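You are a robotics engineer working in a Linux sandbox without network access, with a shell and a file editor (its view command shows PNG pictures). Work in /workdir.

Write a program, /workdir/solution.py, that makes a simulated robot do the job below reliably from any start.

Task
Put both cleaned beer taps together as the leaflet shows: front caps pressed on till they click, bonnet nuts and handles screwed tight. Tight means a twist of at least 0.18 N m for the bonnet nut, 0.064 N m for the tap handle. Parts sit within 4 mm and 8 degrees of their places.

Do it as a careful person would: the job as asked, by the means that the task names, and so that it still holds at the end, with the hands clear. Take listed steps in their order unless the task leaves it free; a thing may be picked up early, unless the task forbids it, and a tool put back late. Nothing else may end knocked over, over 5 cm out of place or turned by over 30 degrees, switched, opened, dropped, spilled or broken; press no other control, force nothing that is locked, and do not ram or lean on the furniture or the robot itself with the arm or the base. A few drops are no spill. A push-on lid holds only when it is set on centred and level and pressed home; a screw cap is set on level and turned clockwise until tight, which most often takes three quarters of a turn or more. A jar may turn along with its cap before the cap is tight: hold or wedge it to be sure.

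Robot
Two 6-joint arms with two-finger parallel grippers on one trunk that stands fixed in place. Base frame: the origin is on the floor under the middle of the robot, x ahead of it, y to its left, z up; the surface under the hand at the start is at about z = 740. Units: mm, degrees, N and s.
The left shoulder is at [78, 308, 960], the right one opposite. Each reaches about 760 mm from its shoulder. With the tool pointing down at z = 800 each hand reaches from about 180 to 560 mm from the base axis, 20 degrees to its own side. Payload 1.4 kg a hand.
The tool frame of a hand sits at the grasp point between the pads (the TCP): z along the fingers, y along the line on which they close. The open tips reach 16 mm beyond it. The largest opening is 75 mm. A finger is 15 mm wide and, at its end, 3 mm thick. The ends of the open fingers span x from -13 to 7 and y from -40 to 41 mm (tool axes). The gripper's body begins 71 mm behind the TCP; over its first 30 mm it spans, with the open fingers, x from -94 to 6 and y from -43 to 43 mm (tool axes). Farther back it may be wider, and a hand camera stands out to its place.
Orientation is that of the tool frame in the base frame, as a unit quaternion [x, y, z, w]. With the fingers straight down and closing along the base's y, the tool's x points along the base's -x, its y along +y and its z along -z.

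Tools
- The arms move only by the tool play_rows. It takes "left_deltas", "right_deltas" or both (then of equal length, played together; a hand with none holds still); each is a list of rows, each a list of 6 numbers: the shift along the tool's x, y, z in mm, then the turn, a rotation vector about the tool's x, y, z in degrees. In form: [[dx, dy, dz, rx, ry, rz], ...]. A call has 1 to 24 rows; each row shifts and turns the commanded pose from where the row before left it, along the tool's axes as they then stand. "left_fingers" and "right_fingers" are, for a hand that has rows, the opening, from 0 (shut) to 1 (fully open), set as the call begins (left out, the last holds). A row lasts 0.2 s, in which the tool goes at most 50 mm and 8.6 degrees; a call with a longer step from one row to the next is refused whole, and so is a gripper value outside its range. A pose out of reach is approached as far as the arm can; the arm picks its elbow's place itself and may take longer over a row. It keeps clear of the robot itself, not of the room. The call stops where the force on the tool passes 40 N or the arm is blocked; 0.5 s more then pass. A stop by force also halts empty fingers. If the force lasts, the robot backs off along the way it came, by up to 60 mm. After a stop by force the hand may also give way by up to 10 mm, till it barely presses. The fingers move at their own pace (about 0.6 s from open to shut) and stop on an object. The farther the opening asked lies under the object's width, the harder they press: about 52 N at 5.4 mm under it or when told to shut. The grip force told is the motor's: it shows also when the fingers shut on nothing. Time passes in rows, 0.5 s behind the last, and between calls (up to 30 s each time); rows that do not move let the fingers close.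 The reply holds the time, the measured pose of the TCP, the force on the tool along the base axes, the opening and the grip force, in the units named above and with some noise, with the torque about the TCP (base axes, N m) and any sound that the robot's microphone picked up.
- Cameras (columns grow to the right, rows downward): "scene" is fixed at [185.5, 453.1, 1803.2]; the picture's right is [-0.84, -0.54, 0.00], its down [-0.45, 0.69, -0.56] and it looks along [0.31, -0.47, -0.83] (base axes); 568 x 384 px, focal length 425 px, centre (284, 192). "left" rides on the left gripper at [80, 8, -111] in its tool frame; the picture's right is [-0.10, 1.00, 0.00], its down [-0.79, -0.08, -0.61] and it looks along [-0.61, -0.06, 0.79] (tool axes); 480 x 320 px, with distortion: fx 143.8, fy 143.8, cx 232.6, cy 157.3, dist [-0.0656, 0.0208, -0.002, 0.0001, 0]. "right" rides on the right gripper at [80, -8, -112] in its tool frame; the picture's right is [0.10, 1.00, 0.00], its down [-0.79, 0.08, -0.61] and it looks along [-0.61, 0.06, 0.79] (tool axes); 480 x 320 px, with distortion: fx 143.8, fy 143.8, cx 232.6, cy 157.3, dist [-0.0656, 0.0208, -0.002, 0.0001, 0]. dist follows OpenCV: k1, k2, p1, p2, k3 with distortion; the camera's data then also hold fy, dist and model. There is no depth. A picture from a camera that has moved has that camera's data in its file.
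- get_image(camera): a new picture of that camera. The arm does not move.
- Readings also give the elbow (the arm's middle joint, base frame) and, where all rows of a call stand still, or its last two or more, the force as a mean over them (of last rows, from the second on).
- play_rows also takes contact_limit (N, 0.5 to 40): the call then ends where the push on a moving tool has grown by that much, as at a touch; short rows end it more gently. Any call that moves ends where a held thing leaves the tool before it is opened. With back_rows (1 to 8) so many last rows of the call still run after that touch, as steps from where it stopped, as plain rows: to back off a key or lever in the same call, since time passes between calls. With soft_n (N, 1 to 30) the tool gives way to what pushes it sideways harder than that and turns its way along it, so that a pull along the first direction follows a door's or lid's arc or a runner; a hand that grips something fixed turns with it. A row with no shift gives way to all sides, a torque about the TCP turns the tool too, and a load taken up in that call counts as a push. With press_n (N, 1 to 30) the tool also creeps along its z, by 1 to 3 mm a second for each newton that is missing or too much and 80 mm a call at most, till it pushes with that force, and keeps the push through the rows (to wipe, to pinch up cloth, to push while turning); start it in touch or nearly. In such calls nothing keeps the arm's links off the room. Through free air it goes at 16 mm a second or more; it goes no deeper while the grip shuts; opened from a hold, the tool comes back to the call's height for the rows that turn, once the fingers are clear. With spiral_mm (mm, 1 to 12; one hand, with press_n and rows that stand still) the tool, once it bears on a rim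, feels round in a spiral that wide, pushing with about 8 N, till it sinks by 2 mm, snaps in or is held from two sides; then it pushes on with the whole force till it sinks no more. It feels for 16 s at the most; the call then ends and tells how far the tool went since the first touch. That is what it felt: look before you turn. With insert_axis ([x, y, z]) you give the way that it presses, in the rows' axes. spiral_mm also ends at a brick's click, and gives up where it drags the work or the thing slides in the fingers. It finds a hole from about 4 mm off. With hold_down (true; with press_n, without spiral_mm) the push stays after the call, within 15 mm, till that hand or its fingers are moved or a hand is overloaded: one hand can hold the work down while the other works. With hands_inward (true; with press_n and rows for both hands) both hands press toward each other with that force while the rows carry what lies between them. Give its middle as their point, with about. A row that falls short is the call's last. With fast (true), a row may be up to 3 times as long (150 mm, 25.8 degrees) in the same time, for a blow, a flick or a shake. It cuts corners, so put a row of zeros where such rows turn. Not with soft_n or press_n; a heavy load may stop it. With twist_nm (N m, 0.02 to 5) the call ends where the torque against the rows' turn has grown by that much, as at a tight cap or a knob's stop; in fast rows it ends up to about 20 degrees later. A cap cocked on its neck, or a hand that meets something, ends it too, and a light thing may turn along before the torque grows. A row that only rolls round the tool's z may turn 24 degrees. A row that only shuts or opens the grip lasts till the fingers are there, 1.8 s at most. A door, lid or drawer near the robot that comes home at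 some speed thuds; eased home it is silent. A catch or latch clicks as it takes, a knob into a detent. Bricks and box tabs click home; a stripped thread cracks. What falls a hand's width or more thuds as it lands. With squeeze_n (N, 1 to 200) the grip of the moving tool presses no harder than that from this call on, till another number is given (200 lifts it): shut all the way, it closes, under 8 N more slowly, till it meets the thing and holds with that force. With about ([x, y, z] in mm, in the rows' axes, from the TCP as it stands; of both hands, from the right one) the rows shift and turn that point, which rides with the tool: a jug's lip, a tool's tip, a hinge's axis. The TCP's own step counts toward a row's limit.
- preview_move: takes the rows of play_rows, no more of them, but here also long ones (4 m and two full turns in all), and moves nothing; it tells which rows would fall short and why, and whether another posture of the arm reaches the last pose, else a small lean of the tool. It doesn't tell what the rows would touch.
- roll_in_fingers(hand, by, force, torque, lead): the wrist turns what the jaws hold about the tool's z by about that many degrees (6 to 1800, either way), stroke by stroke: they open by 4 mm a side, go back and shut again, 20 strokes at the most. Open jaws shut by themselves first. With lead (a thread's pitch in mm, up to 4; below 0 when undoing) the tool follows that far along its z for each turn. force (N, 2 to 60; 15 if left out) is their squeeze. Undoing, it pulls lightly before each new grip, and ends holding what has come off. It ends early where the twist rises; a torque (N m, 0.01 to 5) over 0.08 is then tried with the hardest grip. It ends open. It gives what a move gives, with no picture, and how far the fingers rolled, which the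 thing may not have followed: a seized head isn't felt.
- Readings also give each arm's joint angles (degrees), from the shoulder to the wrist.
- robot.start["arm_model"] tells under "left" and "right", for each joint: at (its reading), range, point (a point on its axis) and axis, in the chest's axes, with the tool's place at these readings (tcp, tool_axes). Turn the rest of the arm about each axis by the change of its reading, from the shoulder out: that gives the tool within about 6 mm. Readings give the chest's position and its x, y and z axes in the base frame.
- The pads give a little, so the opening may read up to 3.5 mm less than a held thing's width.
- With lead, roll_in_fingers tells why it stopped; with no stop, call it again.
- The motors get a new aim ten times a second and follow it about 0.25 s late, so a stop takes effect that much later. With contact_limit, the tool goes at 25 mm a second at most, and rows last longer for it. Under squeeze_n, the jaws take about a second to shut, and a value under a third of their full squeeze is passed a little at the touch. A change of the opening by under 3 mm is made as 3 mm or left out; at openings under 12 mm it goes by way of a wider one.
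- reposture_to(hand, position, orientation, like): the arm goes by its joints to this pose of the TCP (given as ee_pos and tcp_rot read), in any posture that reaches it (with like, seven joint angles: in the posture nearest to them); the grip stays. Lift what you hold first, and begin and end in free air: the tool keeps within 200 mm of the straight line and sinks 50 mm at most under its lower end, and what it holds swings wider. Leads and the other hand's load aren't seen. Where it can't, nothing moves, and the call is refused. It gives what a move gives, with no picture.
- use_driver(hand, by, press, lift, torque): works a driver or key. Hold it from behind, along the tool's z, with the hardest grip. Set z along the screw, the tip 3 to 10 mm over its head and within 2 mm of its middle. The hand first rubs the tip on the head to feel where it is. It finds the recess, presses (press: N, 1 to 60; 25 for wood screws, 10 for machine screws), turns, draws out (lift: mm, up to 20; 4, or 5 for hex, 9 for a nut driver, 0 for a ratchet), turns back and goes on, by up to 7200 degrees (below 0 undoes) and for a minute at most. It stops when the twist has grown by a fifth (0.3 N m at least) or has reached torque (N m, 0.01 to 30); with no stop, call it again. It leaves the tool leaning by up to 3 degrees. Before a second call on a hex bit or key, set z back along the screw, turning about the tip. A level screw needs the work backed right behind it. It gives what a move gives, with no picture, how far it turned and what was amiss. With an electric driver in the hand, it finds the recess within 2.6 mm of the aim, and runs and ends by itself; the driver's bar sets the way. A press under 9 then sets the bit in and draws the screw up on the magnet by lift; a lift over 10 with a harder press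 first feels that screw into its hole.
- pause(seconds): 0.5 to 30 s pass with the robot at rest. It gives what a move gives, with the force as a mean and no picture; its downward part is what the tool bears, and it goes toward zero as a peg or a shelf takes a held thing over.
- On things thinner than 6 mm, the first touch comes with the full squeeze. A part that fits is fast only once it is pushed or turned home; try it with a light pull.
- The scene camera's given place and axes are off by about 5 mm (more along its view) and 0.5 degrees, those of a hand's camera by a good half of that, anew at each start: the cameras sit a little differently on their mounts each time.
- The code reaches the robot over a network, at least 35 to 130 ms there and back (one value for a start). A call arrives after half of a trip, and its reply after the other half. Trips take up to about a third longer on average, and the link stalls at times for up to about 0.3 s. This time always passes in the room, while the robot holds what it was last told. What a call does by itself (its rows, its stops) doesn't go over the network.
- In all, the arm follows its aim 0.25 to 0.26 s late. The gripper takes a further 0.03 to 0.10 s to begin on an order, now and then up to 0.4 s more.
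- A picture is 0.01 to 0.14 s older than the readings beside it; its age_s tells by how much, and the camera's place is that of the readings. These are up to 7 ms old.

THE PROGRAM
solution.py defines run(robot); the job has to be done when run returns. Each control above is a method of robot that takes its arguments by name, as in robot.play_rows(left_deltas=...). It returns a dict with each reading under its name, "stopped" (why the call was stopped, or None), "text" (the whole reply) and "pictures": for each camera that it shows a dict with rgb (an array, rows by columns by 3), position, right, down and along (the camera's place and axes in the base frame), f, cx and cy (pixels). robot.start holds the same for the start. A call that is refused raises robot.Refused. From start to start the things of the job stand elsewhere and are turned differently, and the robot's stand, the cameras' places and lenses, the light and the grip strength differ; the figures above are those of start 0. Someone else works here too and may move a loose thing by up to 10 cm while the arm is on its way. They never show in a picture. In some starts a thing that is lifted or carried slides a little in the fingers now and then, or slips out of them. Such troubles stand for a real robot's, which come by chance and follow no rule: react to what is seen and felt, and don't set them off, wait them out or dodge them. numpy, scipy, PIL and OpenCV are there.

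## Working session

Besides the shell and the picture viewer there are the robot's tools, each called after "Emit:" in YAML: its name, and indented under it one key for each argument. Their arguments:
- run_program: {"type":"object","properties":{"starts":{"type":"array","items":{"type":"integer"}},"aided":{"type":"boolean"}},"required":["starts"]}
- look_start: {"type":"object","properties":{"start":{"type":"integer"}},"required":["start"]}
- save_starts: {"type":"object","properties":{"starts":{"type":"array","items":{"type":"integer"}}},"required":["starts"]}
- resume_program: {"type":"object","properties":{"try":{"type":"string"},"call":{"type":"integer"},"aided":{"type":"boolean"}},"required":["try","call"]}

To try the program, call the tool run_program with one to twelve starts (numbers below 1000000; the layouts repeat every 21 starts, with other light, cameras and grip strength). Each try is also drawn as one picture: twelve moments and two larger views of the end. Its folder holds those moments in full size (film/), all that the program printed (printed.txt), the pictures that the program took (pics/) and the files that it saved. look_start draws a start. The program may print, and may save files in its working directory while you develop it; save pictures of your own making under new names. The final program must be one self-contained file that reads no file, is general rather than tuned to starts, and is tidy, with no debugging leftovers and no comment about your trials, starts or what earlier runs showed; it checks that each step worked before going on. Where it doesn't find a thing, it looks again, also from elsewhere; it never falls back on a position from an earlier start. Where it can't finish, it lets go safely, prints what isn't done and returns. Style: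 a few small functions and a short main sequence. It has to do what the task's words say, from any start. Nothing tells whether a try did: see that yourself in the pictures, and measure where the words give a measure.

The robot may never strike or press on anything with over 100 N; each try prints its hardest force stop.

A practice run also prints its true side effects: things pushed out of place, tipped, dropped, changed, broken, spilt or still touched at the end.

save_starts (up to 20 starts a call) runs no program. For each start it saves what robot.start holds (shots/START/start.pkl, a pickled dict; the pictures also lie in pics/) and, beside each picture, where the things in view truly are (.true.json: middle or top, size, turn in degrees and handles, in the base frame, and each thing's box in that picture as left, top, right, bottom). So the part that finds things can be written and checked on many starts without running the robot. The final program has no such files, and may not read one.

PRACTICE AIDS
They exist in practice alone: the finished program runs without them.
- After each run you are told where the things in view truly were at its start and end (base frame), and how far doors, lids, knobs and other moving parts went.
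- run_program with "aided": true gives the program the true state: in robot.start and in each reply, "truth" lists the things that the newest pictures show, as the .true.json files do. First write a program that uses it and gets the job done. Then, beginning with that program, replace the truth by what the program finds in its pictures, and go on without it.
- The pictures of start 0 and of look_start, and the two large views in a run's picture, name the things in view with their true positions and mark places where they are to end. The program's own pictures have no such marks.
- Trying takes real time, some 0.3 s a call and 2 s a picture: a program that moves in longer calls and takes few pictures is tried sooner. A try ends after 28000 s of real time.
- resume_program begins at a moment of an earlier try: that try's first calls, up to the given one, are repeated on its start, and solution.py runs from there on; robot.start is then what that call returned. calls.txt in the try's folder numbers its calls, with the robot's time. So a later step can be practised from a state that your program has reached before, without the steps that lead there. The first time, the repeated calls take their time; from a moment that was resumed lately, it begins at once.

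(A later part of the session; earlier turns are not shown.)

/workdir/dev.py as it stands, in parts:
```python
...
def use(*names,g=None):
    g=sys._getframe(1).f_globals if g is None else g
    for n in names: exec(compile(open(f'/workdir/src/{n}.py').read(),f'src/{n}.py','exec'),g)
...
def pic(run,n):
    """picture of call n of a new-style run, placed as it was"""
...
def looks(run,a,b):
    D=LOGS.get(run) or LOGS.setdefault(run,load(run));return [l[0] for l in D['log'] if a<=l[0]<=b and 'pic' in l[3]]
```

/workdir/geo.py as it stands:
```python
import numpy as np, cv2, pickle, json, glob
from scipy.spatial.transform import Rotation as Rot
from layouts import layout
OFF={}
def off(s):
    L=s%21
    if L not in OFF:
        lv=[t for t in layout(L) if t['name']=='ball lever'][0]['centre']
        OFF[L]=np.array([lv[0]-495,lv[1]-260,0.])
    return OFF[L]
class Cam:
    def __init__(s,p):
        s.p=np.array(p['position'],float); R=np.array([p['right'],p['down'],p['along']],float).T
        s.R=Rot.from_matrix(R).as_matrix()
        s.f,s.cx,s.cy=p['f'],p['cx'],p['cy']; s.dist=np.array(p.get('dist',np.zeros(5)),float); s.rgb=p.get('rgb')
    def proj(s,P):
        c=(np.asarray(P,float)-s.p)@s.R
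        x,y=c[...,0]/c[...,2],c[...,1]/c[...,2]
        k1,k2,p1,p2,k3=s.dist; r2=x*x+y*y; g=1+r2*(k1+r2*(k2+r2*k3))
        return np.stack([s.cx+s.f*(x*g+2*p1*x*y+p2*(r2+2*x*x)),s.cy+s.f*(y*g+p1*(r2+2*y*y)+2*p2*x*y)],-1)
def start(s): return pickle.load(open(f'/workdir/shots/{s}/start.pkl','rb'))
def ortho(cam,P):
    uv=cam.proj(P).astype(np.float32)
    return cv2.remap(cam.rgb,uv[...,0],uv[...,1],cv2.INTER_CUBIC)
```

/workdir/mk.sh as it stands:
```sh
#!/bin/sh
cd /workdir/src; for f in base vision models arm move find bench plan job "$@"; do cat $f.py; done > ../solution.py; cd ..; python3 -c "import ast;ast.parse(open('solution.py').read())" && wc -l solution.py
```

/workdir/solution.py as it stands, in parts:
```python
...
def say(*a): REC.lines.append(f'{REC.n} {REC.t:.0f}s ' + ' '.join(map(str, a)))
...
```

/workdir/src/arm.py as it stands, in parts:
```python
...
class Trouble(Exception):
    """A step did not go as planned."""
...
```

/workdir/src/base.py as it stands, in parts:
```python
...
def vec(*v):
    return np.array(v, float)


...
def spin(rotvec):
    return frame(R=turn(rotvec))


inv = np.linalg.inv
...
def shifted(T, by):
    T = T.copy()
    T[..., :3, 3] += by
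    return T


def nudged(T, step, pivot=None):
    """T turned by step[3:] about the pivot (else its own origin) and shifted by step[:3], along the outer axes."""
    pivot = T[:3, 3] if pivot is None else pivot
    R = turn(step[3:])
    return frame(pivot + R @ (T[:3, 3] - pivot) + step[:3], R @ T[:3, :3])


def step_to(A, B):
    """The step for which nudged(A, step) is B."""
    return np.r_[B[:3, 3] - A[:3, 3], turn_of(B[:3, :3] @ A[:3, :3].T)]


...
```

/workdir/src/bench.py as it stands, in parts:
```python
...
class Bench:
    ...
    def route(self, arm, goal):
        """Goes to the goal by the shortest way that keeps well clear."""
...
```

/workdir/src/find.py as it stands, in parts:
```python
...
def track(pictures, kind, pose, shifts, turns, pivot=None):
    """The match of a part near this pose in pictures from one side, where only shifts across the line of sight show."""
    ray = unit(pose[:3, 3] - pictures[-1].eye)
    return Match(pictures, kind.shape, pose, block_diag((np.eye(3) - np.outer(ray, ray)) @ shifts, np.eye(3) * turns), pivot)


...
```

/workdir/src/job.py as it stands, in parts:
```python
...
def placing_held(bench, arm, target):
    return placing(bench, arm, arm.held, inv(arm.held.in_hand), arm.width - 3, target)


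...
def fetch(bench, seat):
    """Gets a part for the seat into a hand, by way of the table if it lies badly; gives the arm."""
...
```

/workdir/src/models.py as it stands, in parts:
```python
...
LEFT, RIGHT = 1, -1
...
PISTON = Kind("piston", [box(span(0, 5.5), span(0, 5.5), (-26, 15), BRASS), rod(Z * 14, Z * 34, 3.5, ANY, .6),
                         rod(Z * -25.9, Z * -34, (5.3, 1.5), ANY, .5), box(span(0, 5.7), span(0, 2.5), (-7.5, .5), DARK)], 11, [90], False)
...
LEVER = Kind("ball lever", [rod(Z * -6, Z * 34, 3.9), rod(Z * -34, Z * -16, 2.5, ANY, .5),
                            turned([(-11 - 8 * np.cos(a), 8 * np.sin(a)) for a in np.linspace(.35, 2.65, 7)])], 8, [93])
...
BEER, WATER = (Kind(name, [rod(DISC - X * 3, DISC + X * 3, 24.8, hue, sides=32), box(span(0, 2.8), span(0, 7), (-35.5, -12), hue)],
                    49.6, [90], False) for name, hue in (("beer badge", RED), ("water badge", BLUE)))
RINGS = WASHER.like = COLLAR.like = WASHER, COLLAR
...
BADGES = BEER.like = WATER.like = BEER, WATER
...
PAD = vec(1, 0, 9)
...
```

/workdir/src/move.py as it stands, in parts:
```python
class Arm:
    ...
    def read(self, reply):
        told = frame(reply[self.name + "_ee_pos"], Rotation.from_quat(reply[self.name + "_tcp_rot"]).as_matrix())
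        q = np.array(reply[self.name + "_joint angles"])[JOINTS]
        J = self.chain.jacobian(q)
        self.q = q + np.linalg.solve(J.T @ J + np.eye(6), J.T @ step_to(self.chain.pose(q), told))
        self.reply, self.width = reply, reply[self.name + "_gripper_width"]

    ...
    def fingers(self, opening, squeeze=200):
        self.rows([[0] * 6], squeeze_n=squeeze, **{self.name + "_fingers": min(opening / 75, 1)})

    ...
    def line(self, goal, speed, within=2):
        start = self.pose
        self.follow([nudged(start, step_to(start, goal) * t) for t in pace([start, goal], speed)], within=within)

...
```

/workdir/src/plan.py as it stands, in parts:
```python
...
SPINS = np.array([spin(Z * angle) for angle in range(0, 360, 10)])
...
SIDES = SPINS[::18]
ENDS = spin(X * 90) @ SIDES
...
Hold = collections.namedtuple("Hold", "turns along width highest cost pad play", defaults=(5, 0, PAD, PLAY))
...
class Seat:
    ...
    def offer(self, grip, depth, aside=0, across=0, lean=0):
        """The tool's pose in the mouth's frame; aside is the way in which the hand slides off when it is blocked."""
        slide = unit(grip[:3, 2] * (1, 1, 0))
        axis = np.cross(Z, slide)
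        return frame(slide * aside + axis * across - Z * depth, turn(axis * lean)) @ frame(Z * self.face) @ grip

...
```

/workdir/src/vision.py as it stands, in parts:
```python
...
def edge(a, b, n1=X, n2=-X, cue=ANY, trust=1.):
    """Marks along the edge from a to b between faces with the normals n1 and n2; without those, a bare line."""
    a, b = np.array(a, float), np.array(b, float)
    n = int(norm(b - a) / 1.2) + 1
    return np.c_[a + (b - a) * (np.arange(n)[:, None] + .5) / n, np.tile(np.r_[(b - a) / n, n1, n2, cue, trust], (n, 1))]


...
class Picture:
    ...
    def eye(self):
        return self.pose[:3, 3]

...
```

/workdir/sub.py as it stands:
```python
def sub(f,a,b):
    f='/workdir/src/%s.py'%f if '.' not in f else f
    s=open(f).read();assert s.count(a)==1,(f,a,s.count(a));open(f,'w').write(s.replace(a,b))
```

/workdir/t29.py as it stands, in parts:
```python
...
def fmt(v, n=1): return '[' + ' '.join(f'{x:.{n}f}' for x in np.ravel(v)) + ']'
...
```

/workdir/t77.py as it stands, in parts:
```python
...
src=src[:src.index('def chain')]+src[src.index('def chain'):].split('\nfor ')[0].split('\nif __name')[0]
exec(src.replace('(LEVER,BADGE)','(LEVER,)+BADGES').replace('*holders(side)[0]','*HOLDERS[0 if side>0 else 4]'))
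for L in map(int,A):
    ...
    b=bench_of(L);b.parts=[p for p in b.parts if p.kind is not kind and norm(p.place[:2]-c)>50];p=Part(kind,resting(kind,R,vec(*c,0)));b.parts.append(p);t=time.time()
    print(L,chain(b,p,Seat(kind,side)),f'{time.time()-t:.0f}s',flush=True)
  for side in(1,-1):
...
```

```bash
cd /workdir && sed -i 's/chain(b,p,Seat(kind,side)),/chain(b,p,Seat(kind,side))[0],/' t77.py
grep -h "^[01] ('\|^yaws" o0.txt o1.txt | sed "s/', [0-9], Plan.*//" | cut -c1-260
```

```text
0 ('left piston [-130 184 6] [0.9 0.5 0.0] NONE
0 ('right piston [-133 -167 6] [-1.0 0.2 0.0] | 51 r g26 w68 y80p35r0>y-90p33r0F to [-160 -60][-1.0 0.0 0.0]t-22 | 6 r g4 w11 y0p40r0>y0p40r0
0 ('right piston [-133 -167 6] [1.0 -0.0 0.0] | 28 r g4 w11 y-0p25r-0>y135p25r-0 to [-160 0][-0.7 0.7 0.0]t0 | 7 r g5 w11 y-45p35r-0>y-0p35r-0
0 ('left ball lever [-128 169 7] [-0.8 -0.6 -0.1] | 8 l g5 w8 y40p33r-0F>y-0p60r0
0 ('right ball lever [-128 -169 7] [1.0 0.2 -0.1] | 13 r g8 w8 y153p16r10F>y10p80r0
0 ('left beer badge [1 165 21] [0.0 -0.9 0.4] | 16 l g6 w49.6 y11p57r16>y-28p68r-50
0 ('right water badge [21 -267 13] [0.9 -0.3 0.0] | 26 r g5 w49.6 y-0p45r-0>y-25p45r-0 to [-160 -60][0.7 -0.7 0.0]t0 | 8 r g6 w49.6 y125p35r-0F>y7p56r10
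0 ('right water badge [-100 -100 3] [-1.0 0.0 0.0] | 26 r g5 w49.6 y50p40r0>y5p40r0 to [-160 0][-0.7 0.7 0.0]t0 | 8 r g6 w49.6 y-45p35r-0F>y-0p55r0
yaws [-60, -45, -30, -15, 0, 0, 15, 30]
yaws [-60, -45, -30, -15, 0, 0, 15, 30, 45, 60, 75]
1 ('left piston [-130 184 6] [0.9 0.5 0.0] NONE
1 ('right piston [-133 -167 6] [-1.0 0.2 0.0] | 50 r g25 w68 y80p40r0>y-45p28r0F to [-160 -60][-0.7 -0.7 0.0]t-22 | 6 r g4 w11 y45p40r-0>y0p40r-0
1 ('right piston [-133 -167 6] [1.0 -0.0 0.0] | 23 r g4 w11 y-0p45r-0>y90p45r-0 to [-205 0][0.0 1.0 0.0]t0 | 7 l g4 w11 y-90p40r-0>y0p40r-0
1 ('left ball lever [-128 169 7] [-0.8 -0.6 -0.1] | 8 l g5 w8 y40p33r-0F>y-0p60r0
1 ('right ball lever [-128 -169 7] [1.0 0.2 -0.1] | 12 r g7 w8 y133p24r20F>y20p80r0
1 ('left beer badge [1 165 21] [0.0 -0.9 0.4] | 13 l g4 w49.6 y11p57r16>y-28p68r-50
1 ('right water badge [21 -267 13] [0.9 -0.3 0.0] | 27 r g5 w49.6 y-0p40r-0>y-25p40r-0 to [-160 -60][0.7 -0.7 0.0]t0 | 9 r g6 w49.6 y125p35r-0F>y7p56r10
1 ('right water badge [-100 -100 3] [-1.0 0.0 0.0] | 12 r g6 w49.6 y-40p35r-0F>y24p64r40
yaws [-90, -75, -60, -45, -30, -15, 0, 0, 15, 30, 45, 60]
yaws [-60, -45, -30, -15, 0, 0, 15, 30, 45, 60, 75]
```

```bash
cd /workdir && python3 - <<'E'
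from sub import sub
sub('find','''    return [spin(Z * yaw) @ spin(-Y * tilt) for tilt in kind.tilts + [35] * (on_edge and kind in RINGS)
            for yaw''','''    return [spin(Z * yaw) @ spin(-Y * tilt) @ spin(Z * roll)
            for tilt in kind.tilts + [35] * (on_edge and kind in RINGS) for roll in (0, 90)[:1 + (kind is PISTON)]
            for yaw''')
sub('aid','cap = 2300','cap = 2600')
E
cat > src/e15.py <<'E'

_put_on = put_on
def put_on(bench, seat):
    if not hasattr(REC, 'drops'):
        k = int(abs(REC.start['left_ee_pos'][0]) * 10) % 3
        REC.drops = [[(PISTON, RIGHT), (WATER, RIGHT)], [(LEVER, RIGHT), (BEER, LEFT)], [(PISTON, RIGHT), (LEVER, RIGHT)]][k]
    if (seat.kind, seat.side) in REC.drops:
        arm = fetch(bench, seat); REC.drops.remove((seat.kind, seat.side)); part = arm.held
        T = placing_held(bench, arm, seat)[1] @ seat.offer(inv(part.in_hand), -seat.lift)
        bench.route(arm, shifted(nudged(arm.pose, step_to(arm.pose, T) * np.random.uniform(.3, .6)), vec(-30, 0, 20)))
        say('DROP', seat.name, fmt((arm.pose @ part.in_hand)[:3, 3]))
        arm.fingers(arm.width + 12); arm.line(shifted(arm.pose, vec(-10, 0, 30)), 20)
        raise Trouble('injected')
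    _put_on(bench, seat)
E
export OMP_NUM_THREADS=1 OPENBLAS_NUM_THREADS=1; (python3 t77.py 0 > o0.txt 2>&1 & python3 t71.py 0 1 030 > o1.txt 2>&1; wait); head -2 o0.txt | cut -c1-300; cut -c1-200 o1.txt; sed -i 's/(LEVER,BADGE)/(LEVER,)+BADGES/; s/\*holders(side)\[0\]/*HOLDERS[0 if side>0 else 4]/' t29.py; (python3 t29.py 14 0 1 3 > o0.txt 2>&1 & python3 t29.py 14 4 17 18 > o1.txt 2>&1; wait); cat o0.txt o1.txt | cut -c1-220
```

```text
0 left piston [-130 184 6] [0.9 0.5 0.0] NONE 2s
0 right piston [-133 -167 6] [-1.0 0.2 0.0] | 51 r g26 w68 y80p35r0>y-90p33r0F to [-160 -60][-1.0 0.0 0.0]t-22 | 6 r g4 w11 y0p40r0>y0p40r0 2s
030_start106 24s 16 16 front cap>front cap d1.8 s0.36
030_start108 13s 16 16
030_start109 26s 16 16
030_start111 12s 16 16
030_start112 21s 16 16 front cap>front cap d2.9 s0.41
030_start113 11s 16 16
030_start114 20s 16 16 front cap>front cap d1.9 s0.39
030_start116 11s 16 16
030_start117 24s 16 16 ball lever>ball lever d1.3 s0.36 ball lever>ball lever d2.0 s0.42 front cap>front cap d2.4 s0.37 front cap>front cap d3.2 s0.33
030_start120 12s 16 16
030_start123 10s 16 16
030_start124 13s 16 16
L0 4s
L1 4s
L3 7s
  CRAMPED left ball washer [34 86 12] [0.0 0.0 1.0] | 52 r g35 w16 [-19 1 23]y-4p40r-20F>y-34p40r-20F to [-205 0][0.0 0.0 1.0]t0
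L4 10s
  CRAMPED left brass collar [139 28 6] [0.0 0.0 1.0] | 30 l g17 w20 [0 0 100]y-70p50r0>y-40p50r0 to [-160 0][0.0 0.0 1.0]t0
  right front cap [-152 -332 20] [-0.0 0.0 -1.0] | 22 r g3 w26.5 y111p35r0F>y77p57r-20 to [-160 0][0.0 1.0 0.0]t0 | 5 l g3 w26.5 y-90p45r-0>y0p45r-0
L17 4s
L18 9s
  left front cap [-147 330 20] [-0.0 0.0 -1.0] | 24 l g4 w26.5 y126p35r0F>y-83p56r10 to [-205 -60][-0.0 -1.0 0.0]t0 | 5 r g2 w26.5 y90p45r0>y10p46r10
```

```bash
cd /workdir && python3 - <<'E'
from sub import sub
sub('plan','[Hold(SIDES, 10, 11, 8),','[Hold(SPINS[::9], 10, 11, 8),')
E
export OMP_NUM_THREADS=1 OPENBLAS_NUM_THREADS=1; python3 t77.py 0 | head -3 | cut -c1-400; cat > t78.py <<'E'
"""badge tracking supports in run 030, with the hue cue"""
from dev import *
use('base','vision','models','arm','move','find')
for s in (106,111,112,113,116,117,120,123,124):
    run=f'030_start{s}';L=open(f'runs/{run}/dev.txt').read().splitlines();a=int(next(l for l in L if '#20' in l).split()[0]);out=[]
    for n in looks(run,a,9999):
        p=pic(run,n)
        for k,T in p.at:
            if k in BADGES: m=track([p],k,T,np.eye(3)*.7,.7);out.append(f'{m.support*100:.0f}')
    print(s,*out)
E
python3 t78.py
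```

```text
0 left piston [-130 184 6] [0.9 0.5 0.0] NONE 3s
0 right piston [-133 -167 6] [-1.0 0.2 0.0] | 51 r g26 w68 y80p35r0>y-90p33r0F to [-160 -60][-1.0 0.0 0.0]t-22 | 6 r g4 w11 y0p40r0>y0p40r0 3s
0 right piston [-133 -167 6] [1.0 -0.0 0.0] | 28 r g4 w11 y-0p25r-0>y135p25r-0 to [-160 0][-0.7 0.7 0.0]t0 | 7 r g5 w11 y-45p35r-0>y-0p35r-0 3s
106 69 72 71 67 71 72 70 71 66 64 61 68 65 69 70 67
111 70 69 61 53 66 62 63 58 66 68 71 68 66 63 64 63 64
112 59 64 63 54 66 61 61 57 60 59 57 55 51 48 51 45
113 63 65 69 65 69 68 65 67 54 69 70 70 68 69 69 67 69 60
116 71 72 71 66 70 71 70 70 64 55 61 62 54 60 58 62 60
117 69 71 66 62 69 68 68 60 59 60 56 60 64 61 63 63 61
120 52 58 56 46 66 58 61 46 68 68 63 61 62 61 61 58 48
123 64 62 71 68 70 71 69 66 64 69 72 69 68 68 68 58
124 59 58 69 64 65 62 47 67 66 65 59 66 65 63 63 55Traceback (most recent call last):
  File "/workdir/t77.py", line 10, in <module>
    print(L,chain(b,p,Seat(kind,side))[0],f'{time.time()-t:.0f}s',flush=True)
    ~~~~~^^^^^^^^^^^^^^^^^^^^^^^^^^^^^^^^^^^^^^^^^^^^^^^^^^^^^^^^^^^^^^^^^^^^
BrokenPipeError: [Errno 32] Broken pipe
Exception ignored on flushing sys.stdout:
BrokenPipeError: [Errno 32] Broken pipe
```

```bash
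cd /workdir && python3 - <<'E'
from sub import sub
sub('plan','''[Hold(SPINS[::9], 10, 11, 8), Hold(SIDES, 25, 7, 7, 6), Hold(ENDS, 0, 68, 9, 20, PAD, 7)],''','''[Hold(SQUARE, 10, 11, 8), Hold(SIDES, 25, 7, 7, 6), Hold(SQUARE, -15, 11, 8, 12), Hold(ENDS, 0, 68, 9, 20, PAD, 7)],''')
sub('plan','''LEVER: [Hold(SPINS, 22, 8, 7)],''','''LEVER: [Hold(SPINS, 22, 8, 7), Hold(SPINS, 8, 8, 7, 8), Hold(SPINS, -11, 16, 6, 16)],''')
sub('plan','SIDES = SPINS[::18]\n','SIDES, SQUARE = SPINS[::18], SPINS[::9]\n')
E
export OMP_NUM_THREADS=1 OPENBLAS_NUM_THREADS=1; python3 t77.py 0 | cut -c1-400; ./mk.sh aid e15
```

```text
0 left piston [-130 184 6] [0.9 0.5 0.0] | 84 l g17 w11 y31p40r-0>y-135p40r-0 to [-205 60][-0.7 -0.7 0.0]t0 | 50 r g25 w68 y-45p35r0F>y45p33r0 to [-160 0][-0.7 0.7 0.0]t22 | 6 l g3 w11 y-45p45r-0>y0p45r-0 14s
0 right piston [-133 -167 6] [-1.0 0.2 0.0] | 51 r g26 w68 y80p35r0>y-90p33r0F to [-160 -60][-1.0 0.0 0.0]t-22 | 6 r g4 w11 y0p40r0>y0p40r0 5s
0 right piston [-133 -167 6] [1.0 -0.0 0.0] | 28 r g4 w11 y-0p25r-0>y135p25r-0 to [-160 0][-0.7 0.7 0.0]t0 | 7 r g5 w11 y-45p35r-0>y-0p35r-0 5s
0 left ball lever [-128 169 7] [-0.8 -0.6 -0.1] | 8 l g5 w8 y40p33r-0F>y-0p60r0 0s
0 right ball lever [-128 -169 7] [1.0 0.2 -0.1] | 13 r g8 w8 y153p16r10F>y10p80r0 0s
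0 left beer badge [1 165 21] [0.0 -0.9 0.4] | 16 l g6 w49.6 y11p57r16>y-28p68r-50 0s
0 right water badge [21 -267 13] [0.9 -0.3 0.0] | 26 r g5 w49.6 y-0p45r-0>y-25p45r-0 to [-160 -60][0.7 -0.7 0.0]t0 | 8 r g6 w49.6 y125p35r-0F>y7p56r10 7s
0 right water badge [-100 -100 3] [-1.0 0.0 0.0] | 26 r g5 w49.6 y50p40r0>y5p40r0 to [-160 0][-0.7 0.7 0.0]t0 | 8 r g6 w49.6 y-45p35r-0F>y-0p55r0 8s
yaws [-60, -45, -30, -15, 0, 0, 15, 30]
yaws [-60, -45, -30, -15, 0, 0, 15, 30, 45, 60, 75]
1707 solution.py
```

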